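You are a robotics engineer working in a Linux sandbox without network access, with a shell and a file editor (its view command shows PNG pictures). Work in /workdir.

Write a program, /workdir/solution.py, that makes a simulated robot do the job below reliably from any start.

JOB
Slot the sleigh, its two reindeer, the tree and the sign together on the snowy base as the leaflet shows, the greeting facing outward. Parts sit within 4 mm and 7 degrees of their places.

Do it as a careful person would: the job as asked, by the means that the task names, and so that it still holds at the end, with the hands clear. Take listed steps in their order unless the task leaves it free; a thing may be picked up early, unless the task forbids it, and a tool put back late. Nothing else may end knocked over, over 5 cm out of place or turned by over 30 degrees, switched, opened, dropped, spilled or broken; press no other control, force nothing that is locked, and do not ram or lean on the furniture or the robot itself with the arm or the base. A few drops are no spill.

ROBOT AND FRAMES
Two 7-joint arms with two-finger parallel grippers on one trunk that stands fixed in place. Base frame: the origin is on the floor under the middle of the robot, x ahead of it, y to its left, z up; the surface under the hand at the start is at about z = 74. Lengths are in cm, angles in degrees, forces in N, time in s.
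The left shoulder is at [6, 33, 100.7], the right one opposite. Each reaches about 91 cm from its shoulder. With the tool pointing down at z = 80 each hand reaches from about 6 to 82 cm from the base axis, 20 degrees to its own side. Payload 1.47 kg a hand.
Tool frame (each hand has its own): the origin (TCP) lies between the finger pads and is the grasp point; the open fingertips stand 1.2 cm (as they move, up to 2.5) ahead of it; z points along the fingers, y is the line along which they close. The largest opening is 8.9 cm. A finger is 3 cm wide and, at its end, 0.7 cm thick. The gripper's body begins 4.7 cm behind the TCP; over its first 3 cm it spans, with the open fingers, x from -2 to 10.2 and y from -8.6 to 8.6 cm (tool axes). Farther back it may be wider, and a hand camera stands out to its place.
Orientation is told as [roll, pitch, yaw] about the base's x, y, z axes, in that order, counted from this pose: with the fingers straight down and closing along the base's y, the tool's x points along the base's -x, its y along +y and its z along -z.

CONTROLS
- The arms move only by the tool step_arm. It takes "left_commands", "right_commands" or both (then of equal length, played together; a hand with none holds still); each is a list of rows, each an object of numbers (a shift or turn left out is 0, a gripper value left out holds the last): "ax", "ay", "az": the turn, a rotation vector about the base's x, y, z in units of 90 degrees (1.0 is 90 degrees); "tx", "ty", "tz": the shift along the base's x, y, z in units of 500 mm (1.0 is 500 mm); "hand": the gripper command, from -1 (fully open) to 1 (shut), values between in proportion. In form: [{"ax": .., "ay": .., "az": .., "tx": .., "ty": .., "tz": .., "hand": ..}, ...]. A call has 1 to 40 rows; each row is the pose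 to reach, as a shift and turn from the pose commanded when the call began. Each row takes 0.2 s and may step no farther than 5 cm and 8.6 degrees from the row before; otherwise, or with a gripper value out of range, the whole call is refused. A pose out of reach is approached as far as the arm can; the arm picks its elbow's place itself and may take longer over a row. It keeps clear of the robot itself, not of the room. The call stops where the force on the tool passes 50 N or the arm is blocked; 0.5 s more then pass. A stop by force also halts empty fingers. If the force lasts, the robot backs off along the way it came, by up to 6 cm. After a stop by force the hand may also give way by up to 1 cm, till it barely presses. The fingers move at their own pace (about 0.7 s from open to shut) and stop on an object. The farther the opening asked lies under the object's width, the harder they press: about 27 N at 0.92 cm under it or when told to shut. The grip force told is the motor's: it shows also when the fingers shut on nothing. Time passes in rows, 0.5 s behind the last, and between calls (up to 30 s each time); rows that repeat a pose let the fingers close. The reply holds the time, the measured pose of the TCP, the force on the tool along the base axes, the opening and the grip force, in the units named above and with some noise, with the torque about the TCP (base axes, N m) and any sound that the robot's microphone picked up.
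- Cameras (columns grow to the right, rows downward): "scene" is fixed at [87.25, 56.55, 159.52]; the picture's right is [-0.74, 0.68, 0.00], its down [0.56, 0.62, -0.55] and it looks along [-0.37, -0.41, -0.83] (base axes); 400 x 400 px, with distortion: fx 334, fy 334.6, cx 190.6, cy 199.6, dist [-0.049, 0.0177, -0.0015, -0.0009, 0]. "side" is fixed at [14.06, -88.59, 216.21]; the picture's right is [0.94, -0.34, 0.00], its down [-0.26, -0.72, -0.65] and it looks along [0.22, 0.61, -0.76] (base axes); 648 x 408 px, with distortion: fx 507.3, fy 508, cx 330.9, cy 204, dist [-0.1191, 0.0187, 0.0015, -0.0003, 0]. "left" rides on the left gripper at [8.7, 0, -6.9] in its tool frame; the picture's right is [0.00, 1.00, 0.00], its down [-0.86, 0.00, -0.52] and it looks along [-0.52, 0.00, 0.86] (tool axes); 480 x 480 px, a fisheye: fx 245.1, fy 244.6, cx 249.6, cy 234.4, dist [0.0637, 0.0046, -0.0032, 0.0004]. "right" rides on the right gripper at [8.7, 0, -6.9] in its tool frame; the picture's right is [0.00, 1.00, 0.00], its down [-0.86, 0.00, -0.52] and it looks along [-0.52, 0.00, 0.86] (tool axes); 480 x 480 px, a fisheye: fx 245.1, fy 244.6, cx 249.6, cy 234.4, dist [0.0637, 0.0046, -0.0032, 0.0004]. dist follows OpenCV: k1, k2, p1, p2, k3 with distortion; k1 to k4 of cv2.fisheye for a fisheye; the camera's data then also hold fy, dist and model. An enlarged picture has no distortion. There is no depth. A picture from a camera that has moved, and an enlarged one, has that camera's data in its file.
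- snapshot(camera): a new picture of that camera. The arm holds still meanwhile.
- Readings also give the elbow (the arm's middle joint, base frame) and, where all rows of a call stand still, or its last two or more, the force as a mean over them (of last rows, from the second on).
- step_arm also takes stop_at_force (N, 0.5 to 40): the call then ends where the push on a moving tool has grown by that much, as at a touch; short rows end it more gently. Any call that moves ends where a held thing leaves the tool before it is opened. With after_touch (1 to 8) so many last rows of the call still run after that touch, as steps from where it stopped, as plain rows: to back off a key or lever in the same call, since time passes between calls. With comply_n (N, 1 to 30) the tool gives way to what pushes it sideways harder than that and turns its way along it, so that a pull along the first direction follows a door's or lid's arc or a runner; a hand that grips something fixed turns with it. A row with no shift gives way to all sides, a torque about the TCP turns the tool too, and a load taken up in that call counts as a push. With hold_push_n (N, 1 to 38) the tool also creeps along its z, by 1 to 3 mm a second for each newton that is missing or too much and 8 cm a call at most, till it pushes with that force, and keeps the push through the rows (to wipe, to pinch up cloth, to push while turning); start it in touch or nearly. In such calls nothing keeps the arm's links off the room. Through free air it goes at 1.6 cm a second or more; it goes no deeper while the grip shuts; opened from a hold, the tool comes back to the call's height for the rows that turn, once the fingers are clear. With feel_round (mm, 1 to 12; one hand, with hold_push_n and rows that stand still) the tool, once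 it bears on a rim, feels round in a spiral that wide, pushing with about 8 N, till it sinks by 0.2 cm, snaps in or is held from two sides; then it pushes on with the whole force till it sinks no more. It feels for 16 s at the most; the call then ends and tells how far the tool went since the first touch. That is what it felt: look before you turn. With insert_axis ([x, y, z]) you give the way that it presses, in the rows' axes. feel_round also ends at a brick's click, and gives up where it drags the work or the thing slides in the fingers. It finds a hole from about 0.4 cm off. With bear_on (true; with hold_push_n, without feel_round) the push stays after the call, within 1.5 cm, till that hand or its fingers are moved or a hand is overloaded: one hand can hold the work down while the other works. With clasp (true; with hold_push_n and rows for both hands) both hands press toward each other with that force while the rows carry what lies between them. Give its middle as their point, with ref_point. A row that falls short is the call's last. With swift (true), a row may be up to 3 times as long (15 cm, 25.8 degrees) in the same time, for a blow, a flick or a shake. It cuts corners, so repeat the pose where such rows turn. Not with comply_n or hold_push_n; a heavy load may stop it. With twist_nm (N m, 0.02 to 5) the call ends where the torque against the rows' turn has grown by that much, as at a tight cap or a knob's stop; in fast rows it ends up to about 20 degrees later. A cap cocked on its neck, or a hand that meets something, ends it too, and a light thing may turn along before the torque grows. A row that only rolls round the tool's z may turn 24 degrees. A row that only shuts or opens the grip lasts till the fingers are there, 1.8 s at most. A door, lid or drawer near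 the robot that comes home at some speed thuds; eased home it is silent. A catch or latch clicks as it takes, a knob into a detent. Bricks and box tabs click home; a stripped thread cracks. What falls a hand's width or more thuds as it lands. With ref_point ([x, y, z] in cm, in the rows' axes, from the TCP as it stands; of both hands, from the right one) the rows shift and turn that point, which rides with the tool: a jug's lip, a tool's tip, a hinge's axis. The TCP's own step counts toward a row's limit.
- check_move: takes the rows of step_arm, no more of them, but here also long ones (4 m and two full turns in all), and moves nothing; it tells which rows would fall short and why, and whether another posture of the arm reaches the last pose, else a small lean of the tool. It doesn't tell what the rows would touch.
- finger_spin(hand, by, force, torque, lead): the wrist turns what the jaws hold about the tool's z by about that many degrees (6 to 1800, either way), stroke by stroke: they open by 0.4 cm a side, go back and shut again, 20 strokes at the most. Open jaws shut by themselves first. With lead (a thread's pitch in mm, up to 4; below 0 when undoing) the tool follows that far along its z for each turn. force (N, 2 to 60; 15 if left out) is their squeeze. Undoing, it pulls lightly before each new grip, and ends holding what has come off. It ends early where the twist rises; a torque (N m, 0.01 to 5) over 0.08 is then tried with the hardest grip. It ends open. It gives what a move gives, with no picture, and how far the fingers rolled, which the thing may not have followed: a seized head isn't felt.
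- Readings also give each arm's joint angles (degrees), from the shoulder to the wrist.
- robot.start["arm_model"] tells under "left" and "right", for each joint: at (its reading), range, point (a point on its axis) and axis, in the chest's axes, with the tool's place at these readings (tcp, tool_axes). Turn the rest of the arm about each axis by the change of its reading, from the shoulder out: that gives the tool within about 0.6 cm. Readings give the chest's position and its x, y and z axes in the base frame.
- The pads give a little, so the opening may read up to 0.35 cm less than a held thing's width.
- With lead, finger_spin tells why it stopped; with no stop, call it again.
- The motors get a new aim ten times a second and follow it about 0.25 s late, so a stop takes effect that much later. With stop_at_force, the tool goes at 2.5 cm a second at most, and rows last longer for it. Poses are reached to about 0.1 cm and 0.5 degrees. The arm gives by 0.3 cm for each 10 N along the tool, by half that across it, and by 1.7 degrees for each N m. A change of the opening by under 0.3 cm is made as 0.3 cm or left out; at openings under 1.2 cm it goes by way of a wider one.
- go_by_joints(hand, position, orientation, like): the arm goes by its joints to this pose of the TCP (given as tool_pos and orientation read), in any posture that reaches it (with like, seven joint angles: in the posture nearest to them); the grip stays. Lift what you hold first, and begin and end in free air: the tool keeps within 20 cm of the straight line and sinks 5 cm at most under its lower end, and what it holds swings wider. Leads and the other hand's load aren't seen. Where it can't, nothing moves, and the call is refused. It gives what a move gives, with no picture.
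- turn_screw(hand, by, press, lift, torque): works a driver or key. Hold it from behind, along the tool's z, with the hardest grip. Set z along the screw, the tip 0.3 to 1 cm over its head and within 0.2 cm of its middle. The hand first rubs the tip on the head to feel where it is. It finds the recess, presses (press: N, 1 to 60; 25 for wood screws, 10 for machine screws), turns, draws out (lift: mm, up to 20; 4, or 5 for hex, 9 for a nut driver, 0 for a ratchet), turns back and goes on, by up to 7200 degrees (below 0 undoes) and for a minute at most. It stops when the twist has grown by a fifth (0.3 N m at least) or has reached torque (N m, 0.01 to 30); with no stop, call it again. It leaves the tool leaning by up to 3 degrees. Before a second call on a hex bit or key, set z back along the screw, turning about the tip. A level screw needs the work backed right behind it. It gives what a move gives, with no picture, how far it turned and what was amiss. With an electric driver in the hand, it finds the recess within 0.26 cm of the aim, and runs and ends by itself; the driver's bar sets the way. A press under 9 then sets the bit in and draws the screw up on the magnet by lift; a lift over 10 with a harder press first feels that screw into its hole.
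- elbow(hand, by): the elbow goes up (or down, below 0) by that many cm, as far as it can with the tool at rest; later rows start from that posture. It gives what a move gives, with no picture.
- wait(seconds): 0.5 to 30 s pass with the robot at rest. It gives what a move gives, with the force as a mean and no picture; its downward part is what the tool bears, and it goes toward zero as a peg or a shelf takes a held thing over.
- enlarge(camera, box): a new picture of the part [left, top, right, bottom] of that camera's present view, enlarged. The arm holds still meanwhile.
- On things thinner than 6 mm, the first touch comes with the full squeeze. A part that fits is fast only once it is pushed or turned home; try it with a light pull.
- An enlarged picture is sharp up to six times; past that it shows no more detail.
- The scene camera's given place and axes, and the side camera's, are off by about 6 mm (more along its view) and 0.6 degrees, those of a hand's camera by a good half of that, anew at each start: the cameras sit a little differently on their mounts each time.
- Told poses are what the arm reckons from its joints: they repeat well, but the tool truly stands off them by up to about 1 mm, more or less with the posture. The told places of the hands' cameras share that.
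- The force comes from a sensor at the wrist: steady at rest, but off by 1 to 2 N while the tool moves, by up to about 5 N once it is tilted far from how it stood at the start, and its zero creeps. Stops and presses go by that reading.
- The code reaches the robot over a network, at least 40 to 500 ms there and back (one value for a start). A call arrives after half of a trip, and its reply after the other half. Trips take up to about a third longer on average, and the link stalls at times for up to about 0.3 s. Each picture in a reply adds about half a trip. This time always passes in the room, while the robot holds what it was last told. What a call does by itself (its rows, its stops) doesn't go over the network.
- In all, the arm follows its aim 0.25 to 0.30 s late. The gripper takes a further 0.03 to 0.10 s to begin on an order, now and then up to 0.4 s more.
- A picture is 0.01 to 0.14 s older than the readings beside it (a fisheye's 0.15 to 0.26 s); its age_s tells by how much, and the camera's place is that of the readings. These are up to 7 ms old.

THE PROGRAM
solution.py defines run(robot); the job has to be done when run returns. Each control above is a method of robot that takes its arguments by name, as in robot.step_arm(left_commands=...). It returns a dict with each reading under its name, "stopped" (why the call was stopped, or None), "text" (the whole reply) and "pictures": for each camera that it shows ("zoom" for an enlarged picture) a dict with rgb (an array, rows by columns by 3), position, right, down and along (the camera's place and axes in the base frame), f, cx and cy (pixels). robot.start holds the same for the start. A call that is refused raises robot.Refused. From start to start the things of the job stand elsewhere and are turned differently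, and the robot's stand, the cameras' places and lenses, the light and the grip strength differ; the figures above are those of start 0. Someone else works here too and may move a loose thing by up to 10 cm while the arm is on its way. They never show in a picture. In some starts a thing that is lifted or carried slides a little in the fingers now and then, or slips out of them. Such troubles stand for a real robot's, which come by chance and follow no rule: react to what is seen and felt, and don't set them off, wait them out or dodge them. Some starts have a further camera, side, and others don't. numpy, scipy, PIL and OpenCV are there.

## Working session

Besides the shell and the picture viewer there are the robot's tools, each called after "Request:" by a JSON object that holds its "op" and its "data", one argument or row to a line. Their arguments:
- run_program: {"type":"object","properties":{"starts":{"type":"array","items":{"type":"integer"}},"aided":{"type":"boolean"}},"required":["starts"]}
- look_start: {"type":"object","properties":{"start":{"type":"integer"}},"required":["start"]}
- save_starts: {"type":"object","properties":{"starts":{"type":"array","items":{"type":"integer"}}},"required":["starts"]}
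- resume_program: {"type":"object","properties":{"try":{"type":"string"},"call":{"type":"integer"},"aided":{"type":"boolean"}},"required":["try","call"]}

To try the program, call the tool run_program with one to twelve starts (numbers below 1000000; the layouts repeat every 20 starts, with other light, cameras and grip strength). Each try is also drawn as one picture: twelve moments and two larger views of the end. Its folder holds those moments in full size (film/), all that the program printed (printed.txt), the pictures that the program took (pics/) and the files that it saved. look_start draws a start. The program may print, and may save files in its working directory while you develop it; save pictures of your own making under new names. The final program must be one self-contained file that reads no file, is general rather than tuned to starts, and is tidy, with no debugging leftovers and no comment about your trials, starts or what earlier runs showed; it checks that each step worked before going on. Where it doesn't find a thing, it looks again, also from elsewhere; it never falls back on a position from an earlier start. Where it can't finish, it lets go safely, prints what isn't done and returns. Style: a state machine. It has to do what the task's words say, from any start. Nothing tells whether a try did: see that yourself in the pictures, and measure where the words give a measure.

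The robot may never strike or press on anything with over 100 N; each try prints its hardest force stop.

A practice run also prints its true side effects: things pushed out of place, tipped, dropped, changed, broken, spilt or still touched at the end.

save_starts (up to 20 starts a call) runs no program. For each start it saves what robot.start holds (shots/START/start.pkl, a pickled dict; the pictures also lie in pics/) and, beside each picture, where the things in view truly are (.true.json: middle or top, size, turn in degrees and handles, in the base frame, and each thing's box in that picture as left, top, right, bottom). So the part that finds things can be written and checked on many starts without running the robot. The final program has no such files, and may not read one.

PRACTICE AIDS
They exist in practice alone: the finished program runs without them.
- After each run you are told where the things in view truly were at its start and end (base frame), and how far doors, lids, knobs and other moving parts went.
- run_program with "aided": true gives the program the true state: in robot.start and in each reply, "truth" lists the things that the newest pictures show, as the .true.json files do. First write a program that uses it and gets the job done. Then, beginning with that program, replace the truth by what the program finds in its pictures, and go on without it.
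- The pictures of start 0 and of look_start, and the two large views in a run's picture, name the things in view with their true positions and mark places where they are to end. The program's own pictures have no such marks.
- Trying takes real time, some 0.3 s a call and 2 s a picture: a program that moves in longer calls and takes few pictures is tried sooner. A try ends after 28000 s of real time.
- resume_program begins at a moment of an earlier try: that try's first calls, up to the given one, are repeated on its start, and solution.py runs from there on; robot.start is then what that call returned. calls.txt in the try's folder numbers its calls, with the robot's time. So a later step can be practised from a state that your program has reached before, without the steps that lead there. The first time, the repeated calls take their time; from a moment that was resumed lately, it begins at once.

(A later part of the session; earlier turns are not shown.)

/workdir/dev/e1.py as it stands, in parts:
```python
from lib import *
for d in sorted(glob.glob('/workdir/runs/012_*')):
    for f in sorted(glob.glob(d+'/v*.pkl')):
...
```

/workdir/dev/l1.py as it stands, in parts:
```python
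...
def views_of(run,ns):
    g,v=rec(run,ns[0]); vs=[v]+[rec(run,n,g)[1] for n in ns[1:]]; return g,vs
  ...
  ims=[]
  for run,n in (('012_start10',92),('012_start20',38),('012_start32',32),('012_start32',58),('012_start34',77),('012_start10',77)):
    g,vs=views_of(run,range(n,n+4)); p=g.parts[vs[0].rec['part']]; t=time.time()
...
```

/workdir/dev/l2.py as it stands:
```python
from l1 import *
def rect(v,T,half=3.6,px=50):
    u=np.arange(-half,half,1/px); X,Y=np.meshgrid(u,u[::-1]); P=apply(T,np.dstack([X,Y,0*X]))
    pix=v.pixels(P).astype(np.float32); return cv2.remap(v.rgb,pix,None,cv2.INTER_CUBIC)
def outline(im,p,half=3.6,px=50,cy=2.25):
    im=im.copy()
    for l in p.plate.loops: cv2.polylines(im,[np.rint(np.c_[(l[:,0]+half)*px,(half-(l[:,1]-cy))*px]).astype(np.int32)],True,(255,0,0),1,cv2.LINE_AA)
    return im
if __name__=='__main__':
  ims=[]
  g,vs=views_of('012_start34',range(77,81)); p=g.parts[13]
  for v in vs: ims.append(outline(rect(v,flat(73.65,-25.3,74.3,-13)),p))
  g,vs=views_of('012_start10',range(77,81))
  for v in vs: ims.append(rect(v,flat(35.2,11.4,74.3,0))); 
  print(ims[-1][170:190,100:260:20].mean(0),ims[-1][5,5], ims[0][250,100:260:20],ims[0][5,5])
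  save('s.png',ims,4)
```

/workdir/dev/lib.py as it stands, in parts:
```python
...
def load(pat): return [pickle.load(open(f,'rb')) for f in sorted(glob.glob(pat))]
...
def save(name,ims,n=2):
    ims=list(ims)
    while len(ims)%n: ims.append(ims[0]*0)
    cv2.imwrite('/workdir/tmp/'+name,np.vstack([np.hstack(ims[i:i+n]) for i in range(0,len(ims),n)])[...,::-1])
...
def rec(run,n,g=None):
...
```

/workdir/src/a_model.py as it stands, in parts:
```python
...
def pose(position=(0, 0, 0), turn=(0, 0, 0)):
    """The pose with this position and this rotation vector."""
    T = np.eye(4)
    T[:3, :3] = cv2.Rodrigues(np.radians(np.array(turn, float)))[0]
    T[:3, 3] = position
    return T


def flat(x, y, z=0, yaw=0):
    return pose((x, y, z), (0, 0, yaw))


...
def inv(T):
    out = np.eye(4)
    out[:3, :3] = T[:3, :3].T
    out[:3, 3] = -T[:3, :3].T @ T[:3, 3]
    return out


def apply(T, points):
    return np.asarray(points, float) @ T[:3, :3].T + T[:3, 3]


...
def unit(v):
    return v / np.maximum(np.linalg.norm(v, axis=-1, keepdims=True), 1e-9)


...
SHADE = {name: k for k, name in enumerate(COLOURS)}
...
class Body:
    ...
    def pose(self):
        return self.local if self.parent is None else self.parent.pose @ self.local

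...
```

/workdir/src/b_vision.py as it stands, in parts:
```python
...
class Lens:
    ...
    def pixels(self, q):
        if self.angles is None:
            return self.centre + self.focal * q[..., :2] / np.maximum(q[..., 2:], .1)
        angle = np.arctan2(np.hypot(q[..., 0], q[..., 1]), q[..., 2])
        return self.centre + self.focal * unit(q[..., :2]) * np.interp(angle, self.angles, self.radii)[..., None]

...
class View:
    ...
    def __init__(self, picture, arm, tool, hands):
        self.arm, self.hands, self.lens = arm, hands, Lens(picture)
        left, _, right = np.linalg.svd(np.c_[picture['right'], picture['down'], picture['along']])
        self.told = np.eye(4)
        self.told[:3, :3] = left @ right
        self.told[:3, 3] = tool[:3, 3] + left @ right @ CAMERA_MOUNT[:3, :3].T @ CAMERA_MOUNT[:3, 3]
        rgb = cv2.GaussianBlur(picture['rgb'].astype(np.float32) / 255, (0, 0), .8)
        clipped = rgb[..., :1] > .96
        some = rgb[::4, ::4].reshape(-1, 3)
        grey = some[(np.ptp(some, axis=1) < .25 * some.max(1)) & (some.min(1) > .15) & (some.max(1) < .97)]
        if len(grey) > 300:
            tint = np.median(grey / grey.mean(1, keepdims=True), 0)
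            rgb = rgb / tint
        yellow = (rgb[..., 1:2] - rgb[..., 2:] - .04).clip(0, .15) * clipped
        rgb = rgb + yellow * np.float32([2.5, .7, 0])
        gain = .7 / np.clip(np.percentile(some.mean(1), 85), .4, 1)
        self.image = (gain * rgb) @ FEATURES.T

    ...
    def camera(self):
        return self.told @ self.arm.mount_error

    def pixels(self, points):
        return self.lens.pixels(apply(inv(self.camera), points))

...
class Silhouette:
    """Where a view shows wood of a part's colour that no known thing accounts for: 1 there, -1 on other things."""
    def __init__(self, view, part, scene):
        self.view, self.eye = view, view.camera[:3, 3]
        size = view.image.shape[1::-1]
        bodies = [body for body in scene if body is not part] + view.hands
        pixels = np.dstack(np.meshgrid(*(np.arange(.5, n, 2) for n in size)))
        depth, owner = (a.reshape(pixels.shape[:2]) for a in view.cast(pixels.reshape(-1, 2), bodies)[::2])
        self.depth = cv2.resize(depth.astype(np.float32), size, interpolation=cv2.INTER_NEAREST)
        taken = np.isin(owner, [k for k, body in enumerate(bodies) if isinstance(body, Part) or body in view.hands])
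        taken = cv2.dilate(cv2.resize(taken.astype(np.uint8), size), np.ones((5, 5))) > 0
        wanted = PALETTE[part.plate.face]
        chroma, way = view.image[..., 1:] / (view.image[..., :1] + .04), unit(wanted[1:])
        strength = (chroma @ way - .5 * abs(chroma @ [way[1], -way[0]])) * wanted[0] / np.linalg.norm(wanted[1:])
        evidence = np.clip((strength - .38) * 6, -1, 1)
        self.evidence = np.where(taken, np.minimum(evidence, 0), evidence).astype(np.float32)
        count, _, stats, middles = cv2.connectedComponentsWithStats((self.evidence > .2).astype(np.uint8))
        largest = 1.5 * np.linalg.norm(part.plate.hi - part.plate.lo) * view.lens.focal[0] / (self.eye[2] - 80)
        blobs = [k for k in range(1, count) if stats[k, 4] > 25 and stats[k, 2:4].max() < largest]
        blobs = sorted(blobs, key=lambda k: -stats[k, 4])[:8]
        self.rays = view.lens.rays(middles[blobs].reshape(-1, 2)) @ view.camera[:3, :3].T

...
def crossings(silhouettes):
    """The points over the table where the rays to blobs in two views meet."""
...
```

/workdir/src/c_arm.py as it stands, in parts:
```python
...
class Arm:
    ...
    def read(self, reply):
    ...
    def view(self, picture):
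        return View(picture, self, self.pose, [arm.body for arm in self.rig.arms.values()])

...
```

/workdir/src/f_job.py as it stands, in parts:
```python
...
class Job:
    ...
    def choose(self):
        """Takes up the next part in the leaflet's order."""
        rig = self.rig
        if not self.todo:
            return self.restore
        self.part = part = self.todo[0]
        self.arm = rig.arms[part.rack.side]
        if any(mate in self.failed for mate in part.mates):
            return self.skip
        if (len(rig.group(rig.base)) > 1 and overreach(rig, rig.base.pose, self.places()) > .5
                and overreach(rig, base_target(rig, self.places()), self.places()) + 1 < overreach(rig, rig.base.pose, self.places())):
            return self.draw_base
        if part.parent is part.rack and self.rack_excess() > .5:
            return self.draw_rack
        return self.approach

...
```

Request:
{"op": "resume_program", "data": {
  "try": "012_start26",
  "call": 265,
  "aided": true
}}

```text
start 26: the program ran to its end; ended at 626 s after 35 calls; force stops 0; side effects: none; picture: runs/015_start26/film.png
truly, at the start (base frame, cm): snowy base middle [65.3, 6.0, 74.8], turned -162.0 degrees; sleigh wall middle [75.8, 44.6, 80.5], turned -78.0 degrees; seat bearer middle [57.5, 46.0, 76.5], turned -78.0 degrees; sleigh wall middle [80.1, 45.5, 80.5], turned -78.0 degrees; seat bearer middle [59.6, 36.3, 76.5], turned -78.0 degrees; sleigh backrest middle [66.1, 47.9, 78.1], turned -78.0 degrees; sleigh dashboard middle [68.2, 38.1, 77.3], turned -78.0 degrees; sleigh seat middle [57.9, -25.8, 76.3], turned -71.0 degrees; short tree half middle [70.4, 48.8, 79.6], turned -78.0 degrees; tall tree half middle [72.5, 39.0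, 80.3], turned -78.0 degrees; tree star middle [64.2, 35.4, 77.2], turned -78.0 degrees; greeting sign middle [62.0, 46.0, 76.8], turned -78.0 degrees; reindeer body middle [71.8, -17.2, 77.9], turned -71.0 degrees; reindeer leg piece middle [62.3, -16.9, 78.2], turned -71.0 degrees; reindeer leg piece middle [64.6, -23.5, 78.2], turned -71.0 degrees; antler piece middle [67.8, -19.2, 77.6], turned -71.0 degrees
truly, at the end (base frame, cm): snowy base middle [55.5, 9.2, 74.8], turned -162.0 degrees; sleigh wall middle [58.2, 7.4, 79.9], turned -162.0 degrees; seat bearer middle [59.7, 10.5, 78.9], turned -72.0 degrees; sleigh wall middle [56.6, 12.2, 79.9], turned -162.0 degrees; seat bearer middle [55.9, 9.3, 78.9], turned -72.0 degrees; sleigh backrest middle [62.6, 11.4, 82.1], turned -72.0 degrees; sleigh dashboard middle [53.2, 8.4, 80.6], turned -72.0 degrees; sleigh seat middle [57.8, 9.9, 79.8], turned 18.0 degrees; short tree half middle [65.0, 48.7, 79.6], turned -78.0 degrees; tall tree half middle [67.0, 38.9, 80.3], turned -78.0 degrees; tree star middle [58.8, 35.4, 77.2], turned -78.0 degrees; greeting sign middle [56.6, 45.9, 76.8], turned -78.0 degrees; reindeer body middle [41.7, 7.9, 81.1], turned -162.0 degrees; reindeer leg piece middle [44.3, 8.7, 77.6], turned -72.0 degrees; reindeer leg piece middle [41.2, 7.7, 77.6], turned -72.0 degrees; antler piece middle [39.2, 7.1, 84.2], turned -72.0 degrees
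), ('leg piece', [10.68, -3.05, 2.0], 90, [74.7, 80.5]), ('leg piece', [13.94, -3.06, 2.0], 90, [74.7, 80.4]), ('ler piece', [15.64, -2.98, 8.7], 90, [82.0, 86.5])]
regrip [39.67  7.14 86.45] [ 0.  -0.2 -0.1] [('deer body', [13.31, -3.06, 5.5], 90, [78.4, 83.7]), ('leg piece', [10.68, -3.05, 2.0], 90, [74.7, 80.4]), ('leg piece', [13.94, -3.06, 2.0], 90, [74.7, 80.4]), ('ler piece', [15.74, -3.01, 8.7], 90, [82.0, 86.5])]
pushed [39.67  7.18 86.28] [-0.2 -0.4  2.2] [('deer body', [13.21, -3.03, 5.4], 90, [78.1, 83.9]), ('leg piece', [10.59, -3.02, 2.0], 87, [74.7, 80.5]), ('leg piece', [13.84, -3.03, 2.0], 87, [74.7, 80.4]), ('ler piece', [15.64, -2.98, 8.5], 90, [81.9, 86.4])]
back [39.6   7.12 86.44] [ 0.2 -0.3 -0.3] [('deer body', [13.31, -3.06, 5.4], 90, [78.4, 83.7]), ('leg piece', [10.78, -3.08, 2.0], 91, [74.7, 80.5]), ('leg piece', [13.97, -2.96, 2.0], 90, [74.7, 80.4]), ('ler piece', [15.74, -3.01, 8.7], 90, [82.0, 86.5])]
open [39.61  7.12 86.44] [ 0.2 -0.3 -0.2] [('deer body', [13.34, -2.97, 5.5], 90, [78.4, 83.7]), ('leg piece', [10.78, -3.08, 2.0], 91, [74.7, 80.5]), ('leg piece', [13.94, -3.06, 2.0], 90, [74.7, 80.4]), ('ler piece', [15.74, -3.01, 8.7], 91, [82.0, 86.5])]
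up [39.63  7.14 91.51] [ 0.2 -0.2 -0.1] [('deer body', [13.34, -2.97, 5.5], 90, [78.4, 83.7]), ('leg piece', [10.78, -3.08, 2.0], 91, [74.7, 80.5]), ('leg piece', [13.94, -3.06, 2.0], 90, [74.7, 80.4]), ('ler piece', [15.74, -3.01, 8.7], 91, [82.0, 86.5])]
regrip [39.61  7.14 86.43] [ 0.2 -0.1  0. ] [('deer body', [13.34, -2.97, 5.5], 90, [78.4, 83.7]), ('leg piece', [10.68, -3.05, 2.0], 91, [74.7, 80.5]), ('leg piece', [13.94, -3.06, 2.0], 90, [74.7, 80.4]), ('ler piece', [15.74, -3.01, 8.7], 90, [82.0, 86.5])]
pushed [39.63  7.18 86.28] [ 0.  -0.3  2.9] [('deer body', [13.21, -3.03, 5.4], 90, [78.1, 83.9]), ('leg piece', [10.59, -3.02, 2.0], 87, [74.7, 80.5]), ('leg piece', [13.84, -3.03, 2.0], 87, [74.7, 80.4]), ('ler piece', [15.74, -3.01, 8.5], 90, [81.9, 86.4])]
open [39.59  7.09 86.18] [ 0.4  0.1 -0.1] [('deer body', [13.53, -3.03, 5.5], 90, [78.2, 84.0]), ('leg piece', [10.81, -2.99, 2.0], 92, [74.7, 80.5]), ('leg piece', [14.06, -2.99, 2.0], 92, [74.7, 80.5]), ('ler piece', [16.15, -3.04, 8.6], 94, [81.9, 86.4])]
up [39.66  7.11 91.48] [ 0.1 -0.1 -0.3] [('deer body', [13.53, -3.03, 5.5], 90, [78.2, 84.0]), ('leg piece', [10.81, -2.99, 2.0], 92, [74.7, 80.5]), ('leg piece', [14.06, -2.99, 2.0], 92, [74.7, 80.5]), ('ler piece', [16.15, -3.04, 8.6], 94, [81.9, 86.4])]
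```

```bash
cd /workdir; cut -c1-330 runs/015_start26/printed.txt | head -9 | sed "s/'//g"; ls runs/015_start26/; head -3 runs/015_start26/calls.txt; tail -2 runs/015_start26/calls.txt
```

```text
hover [39.61  7.13 88.98] [ 0.   0.  -0.5] [(deer body, [13.31, -3.06, 5.4], 90, [78.4, 83.7]), (leg piece, [10.68, -3.05, 2.0], 90, [74.7, 80.5]), (leg piece, [13.94, -3.06, 2.0], 90, [74.7, 80.4]), (ler piece, [15.77, -2.92, 11.3], 90, [84.7, 89.2])]
0.2 above [39.66  7.14 86.68] [-0.1  0.  -0.2] [(deer body, [13.34, -2.97, 5.4], 89, [78.4, 83.6]), (leg piece, [10.78, -3.08, 2.0], 90, [74.7, 80.4]), (leg piece, [13.97, -2.96, 2.0], 90, [74.7, 80.4]), (ler piece, [15.68, -2.89, 9.0], 90, [82.3, 86.8])]
home [39.63  7.12 86.47] [-0.1 -0.1 -0.1] [(deer body, [13.34, -2.97, 5.4], 89, [78.4, 83.6]), (leg piece, [10.78, -3.08, 2.0], 90, [74.7, 80.4]), (leg piece, [13.97, -2.96, 2.0], 90, [74.7, 80.4]), (ler piece, [15.68, -2.89, 8.8], 90, [82.1, 86.6])]
open [39.63  7.13 86.48] [ 0.   0.  -0.2] [(deer body, [13.34, -2.97, 5.5], 90, [78.4, 83.7]), (leg piece, [10.68, -3.05, 2.0], 90, [74.7, 80.5]), (leg piece, [13.94, -3.06, 2.0], 90, [74.7, 80.4]), (ler piece, [15.64, -2.98, 8.7], 90, [82.0, 86.5])]
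wait [39.63  7.13 86.48] [ 0.   0.  -0.2] [(deer body, [13.34, -2.97, 5.5], 90, [78.4, 83.7]), (leg piece, [10.68, -3.05, 2.0], 90, [74.7, 80.5]), (leg piece, [13.94, -3.06, 2.0], 90, [74.7, 80.4]), (ler piece, [15.64, -2.98, 8.7], 90, [82.0, 86.5])]
up [39.62  7.18 91.47] [ 0.1  0.  -0.1] [(deer body, [13.34, -2.97, 5.5], 90, [78.4, 83.7]), (leg piece, [10.68, -3.05, 2.0], 90, [74.7, 80.5]), (leg piece, [13.94, -3.06, 2.0], 90, [74.7, 80.4]), (ler piece, [15.64, -2.98, 8.7], 90, [82.0, 86.5])]
wait [39.62  7.18 91.47] [ 0.1  0.  -0.1] [(deer body, [13.34, -2.97, 5.5], 90, [78.4, 83.7]), (leg piece, [10.68, -3.05, 2.0], 90, [74.7, 80.5]), (leg piece, [13.94, -3.06, 2.0], 90, [74.7, 80.4]), (ler piece, [15.64, -2.98, 8.7], 90, [82.0, 86.5])]
regrip [39.67  7.14 86.45] [ 0.  -0.2 -0.1] [(deer body, [13.31, -3.06, 5.5], 90, [78.4, 83.7]), (leg piece, [10.68, -3.05, 2.0], 90, [74.7, 80.4]), (leg piece, [13.94, -3.06, 2.0], 90, [74.7, 80.4]), (ler piece, [15.74, -3.01, 8.7], 90, [82.0, 86.5])]
pushed [39.67  7.18 86.28] [-0.2 -0.4  2.2] [(deer body, [13.21, -3.03, 5.4], 90, [78.1, 83.9]), (leg piece, [10.59, -3.02, 2.0], 87, [74.7, 80.5]), (leg piece, [13.84, -3.03, 2.0], 87, [74.7, 80.4]), (ler piece, [15.64, -2.98, 8.5], 90, [81.9, 86.4])]
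calls.txt
film
film.png
log.txt
pics
printed.txt
solution.py
1 6.0 s step_arm
2 10.6 s step_arm
3 14.6 s step_arm
299 626.4 s step_arm
300 626.4 s snapshot
```

```bash
cd /workdir/dev; export PYTHONDONTWRITEBYTECODE=1; cat > l4.py <<'P'
from l1 import *
g,vs=views_of(sys.argv[1],range(int(sys.argv[2]),int(sys.argv[2])+4)); p=g.parts[vs[0].rec['part']]
sil=[Silhouette(v,p,g.scene) for v in vs]; print(crossings(sil))
save('s.png',[cv2.resize(i,(400,400)) for i in [v.rgb for v in vs]+[np.dstack([((s.evidence+1)*127).astype(np.uint8)]*3) for s in sil]],4)
v=vs[3]
for q in ((34,12.6,74.3),(35.2,11.4,74.3),(36.3,11.4,74.3),(36.3,11,74.3),(33,8,74)):
    c=v.pixels(np.array(q)).astype(int); print(v.rgb[c[1],c[0]],v.image[c[1],c[0]])
P
python l4.py 012_start10 77
```

```text
[[36.282 10.676 75.207]
 [56.094  6.09  76.03 ]
 [36.017 10.794 74.718]
 [35.873 10.545 74.301]
 [35.732 10.782 74.528]
 [50.4   17.241 75.555]
 [35.548 10.527 73.961]
 [35.625 10.334 73.174]]
[192 169 141] [0.62  0.073 0.133]
[175 163 156] [0.583 0.028 0.014]
[255 255 218] [0.943 0.16  0.268]
[255 255 210] [0.964 0.249 0.349]
[138 129 120] [0.457 0.023 0.026]
```

View /workdir/tmp/s.png

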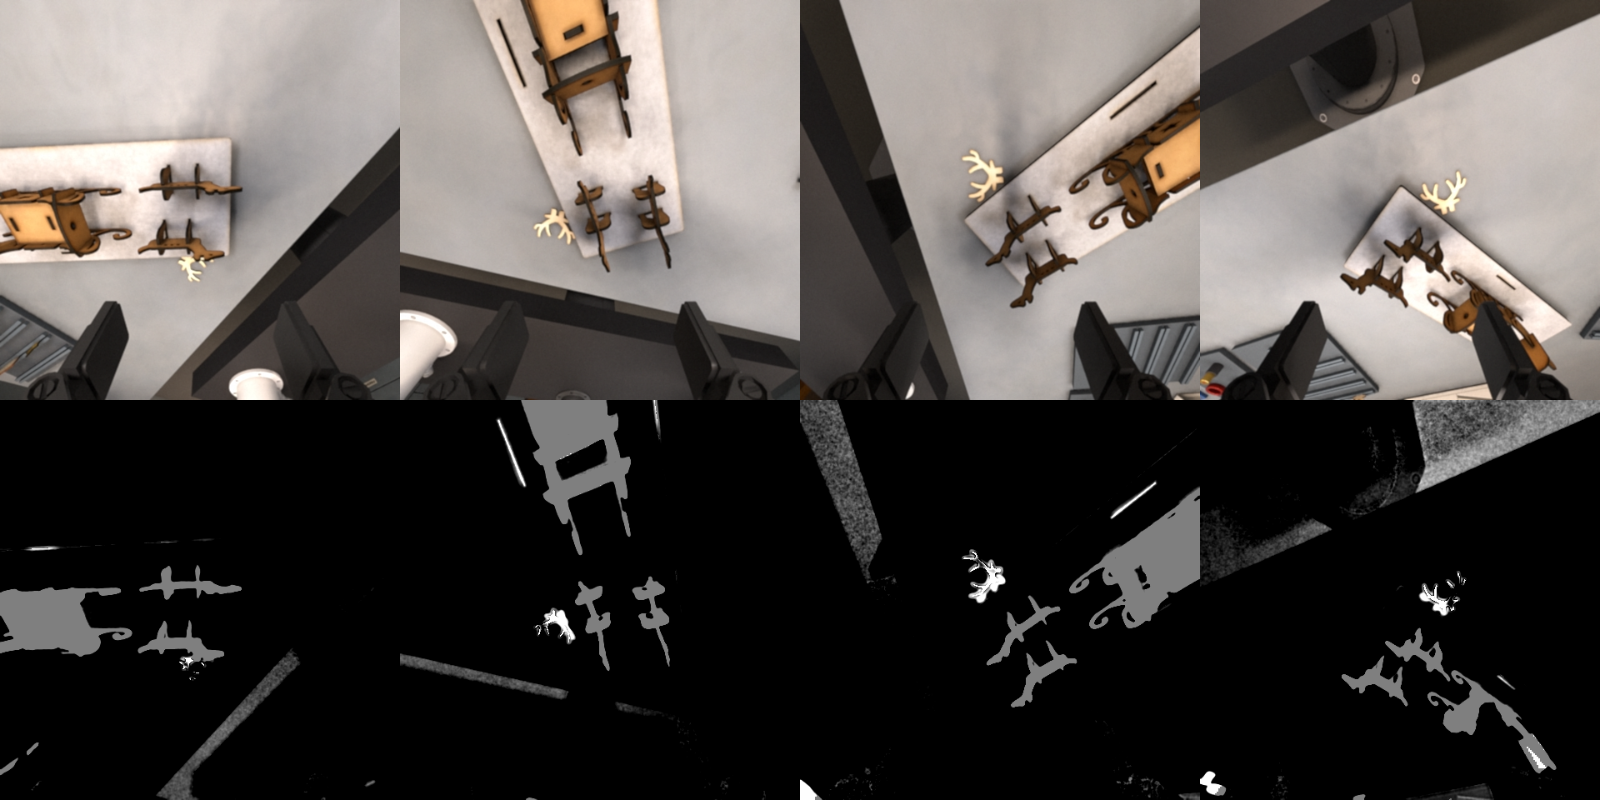

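```bash
cd /workdir; export PYTHONDONTWRITEBYTECODE=1; python - <<'P'
s=open('src/b_vision.py').read()
s=s.replace('''        clipped = rgb[..., :1] > .96
''','')
s=s.replace('''        yellow = (rgb[..., 1:2] - rgb[..., 2:] - .04).clip(0, .15) * clipped
        rgb = rgb + yellow * np.float32([2.5, .7, 0])
''','''        clipped = cv2.GaussianBlur((picture['rgb'][..., 0] > 248).astype(np.float32), (0, 0), 1.2).clip(0, .5)
        lost = (rgb[..., 1] - rgb[..., 2] - .008).clip(0, .03) * clipped
        rgb = rgb + lost[..., None] * np.float32([24, 10, 0])
''')
open('src/b_vision.py','w').write(s)
P
cd dev; python l1.py | grep -A3 antlers;  python l4.py 012_start10 77 >/dev/null
```

```text
012_start34 antlers 17 0.2 2.2
   2.78 [ 0.015  0.166 -0.029  0.319  0.204  1.968] share 0.96 1455 [ 73.413 -25.31   74.183] tilt 1 up [ 0.2   0.98 -0.02] low 73.99
   2.78 [-0.05  -0.144 -0.032 -4.472  0.369  1.444] share 0.97 1462 [ 73.414 -25.31   74.187] tilt 1 up [ 0.2   0.98 -0.01] low 74.01
   true ([35.7, 13.0, 84.3], 90, [82.0, 86.5])
012_start10 antlers 15 0.2 2.3
   2.53 [-0.027  0.002  0.     1.708  0.569 -0.853] share 0.97 1299 [35.18  11.384 74.19 ] tilt 0 up [-1.   -0.01 -0.01] low 74.02
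   2.45 [-0.032  0.046 -0.01   1.621  0.298  0.001] share 0.97 1301 [35.182 11.386 74.191] tilt 1 up [-1.   -0.01 -0.01] low 74.01
   true ([35.2, 11.4, 74.1], 0, [74.0, 74.3])
```

View /workdir/tmp/s.png

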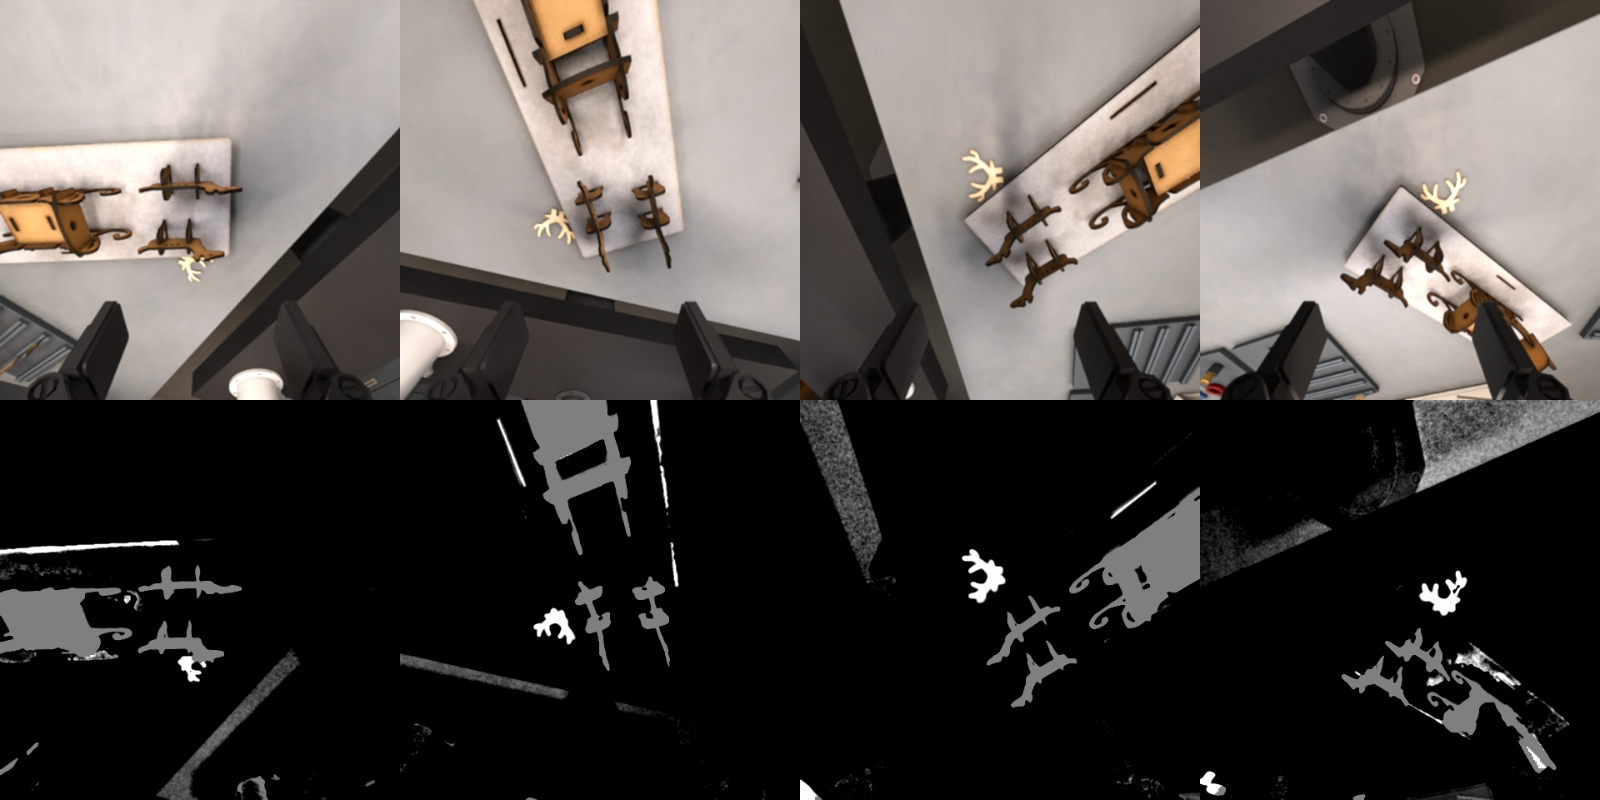

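```bash
cd /workdir; export PYTHONDONTWRITEBYTECODE=1; python - <<'P'
s=open('src/b_vision.py').read()
s=s.replace('''        clipped = cv2.GaussianBlur((picture['rgb'][..., 0] > 248).astype(np.float32), (0, 0), 1.2).clip(0, .5)
        lost = (rgb[..., 1] - rgb[..., 2] - .008).clip(0, .03) * clipped
        rgb = rgb + lost[..., None] * np.float32([24, 10, 0])
''','''        self.glare = cv2.GaussianBlur((picture['rgb'][..., 0] > 248).astype(np.float32), (0, 0), 1.2).clip(0, .5)
''')
s=s.replace('''        evidence = np.clip((strength - .38) * 6, -1, 1)
''','''        if part.plate.face == SHADE['tan']:
            strength += 28 * view.glare * (view.image[..., 2] - .012).clip(0, .045)
        evidence = np.clip((strength - .38) * 6, -1, 1)
''')
open('src/b_vision.py','w').write(s)
P
cd dev; python l1.py | grep -A1 antlers; cat > l5.py <<'P'
from l2 import *
ims=[]
def face(v,p,side):
    X,Z=np.meshgrid(np.arange(-5,5,.04),np.arange(3.2,0,-.04)); P=apply(p.pose,np.dstack([X*-side,X*0+side*.15,Z]))
    return cv2.remap(v.rgb,v.pixels(P).astype(np.float32),None,cv2.INTER_CUBIC)
for run,ns in (('012_start32',(32,33,34,35)),('012_start10',(92,93,94,95)),('012_start20',(38,39,40,41))):
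  for n in ns:
    g,v=rec(run,n); p=g.parts[18]; e=apply(inv(p.pose),v.camera[:3,3]); im=face(v,p,np.sign(e[1])); cv2.putText(im,'%.2f'%unit(e)[1],(2,12),0,.4,(255,0,255)); ims.append(im)
for d in sorted(glob.glob('/workdir/runs/012_*')):
    for f in sorted(glob.glob(d+'/v*.pkl')):
        r=pickle.load(open(f,'rb'))
        if r['part']==18 and r['state'] in('approach','release') and len(ims)<28 and 'start28' not in d:
            g,v=rec(d.split('/')[-1],int(f[-7:-4])); p=g.parts[18]; e=apply(inv(p.pose),v.camera[:3,3]); im=face(v,p,np.sign(e[1])); cv2.putText(im,'%.2f %s'%(unit(e)[1],r['state']),(2,12),0,.4,(255,0,255)); ims.append(im)
save('s.png',ims,4); a=cv2.imread('/workdir/tmp/s.png')
g,vs=views_of('012_start34',range(77,81)); R=g.racks['right']
b=np.hstack([rect(v,R.pose@flat(0,-9.3,.8),4,31.25) for v in vs])[...,::-1]; cv2.imwrite('/workdir/tmp/s.png',np.vstack([a,b[:,:a.shape[1]]]))
P
python l5.py
```

```text
012_start34 antlers 17 0.2 2.2
   2.78 [-0.011  0.089 -0.016 -0.016  0.387  0.521] share 0.96 1455 [ 73.414 -25.311  74.183] tilt 1 up [ 0.2   0.98 -0.01] low 74.01
--
012_start10 antlers 12 0.2 2.3
   2.56 [-0.054  0.061  0.003 -0.163  0.292 -0.095] share 0.87 1307 [35.176 11.41  74.229] tilt 1 up [-1.   -0.01  0.01] low 74.05
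```

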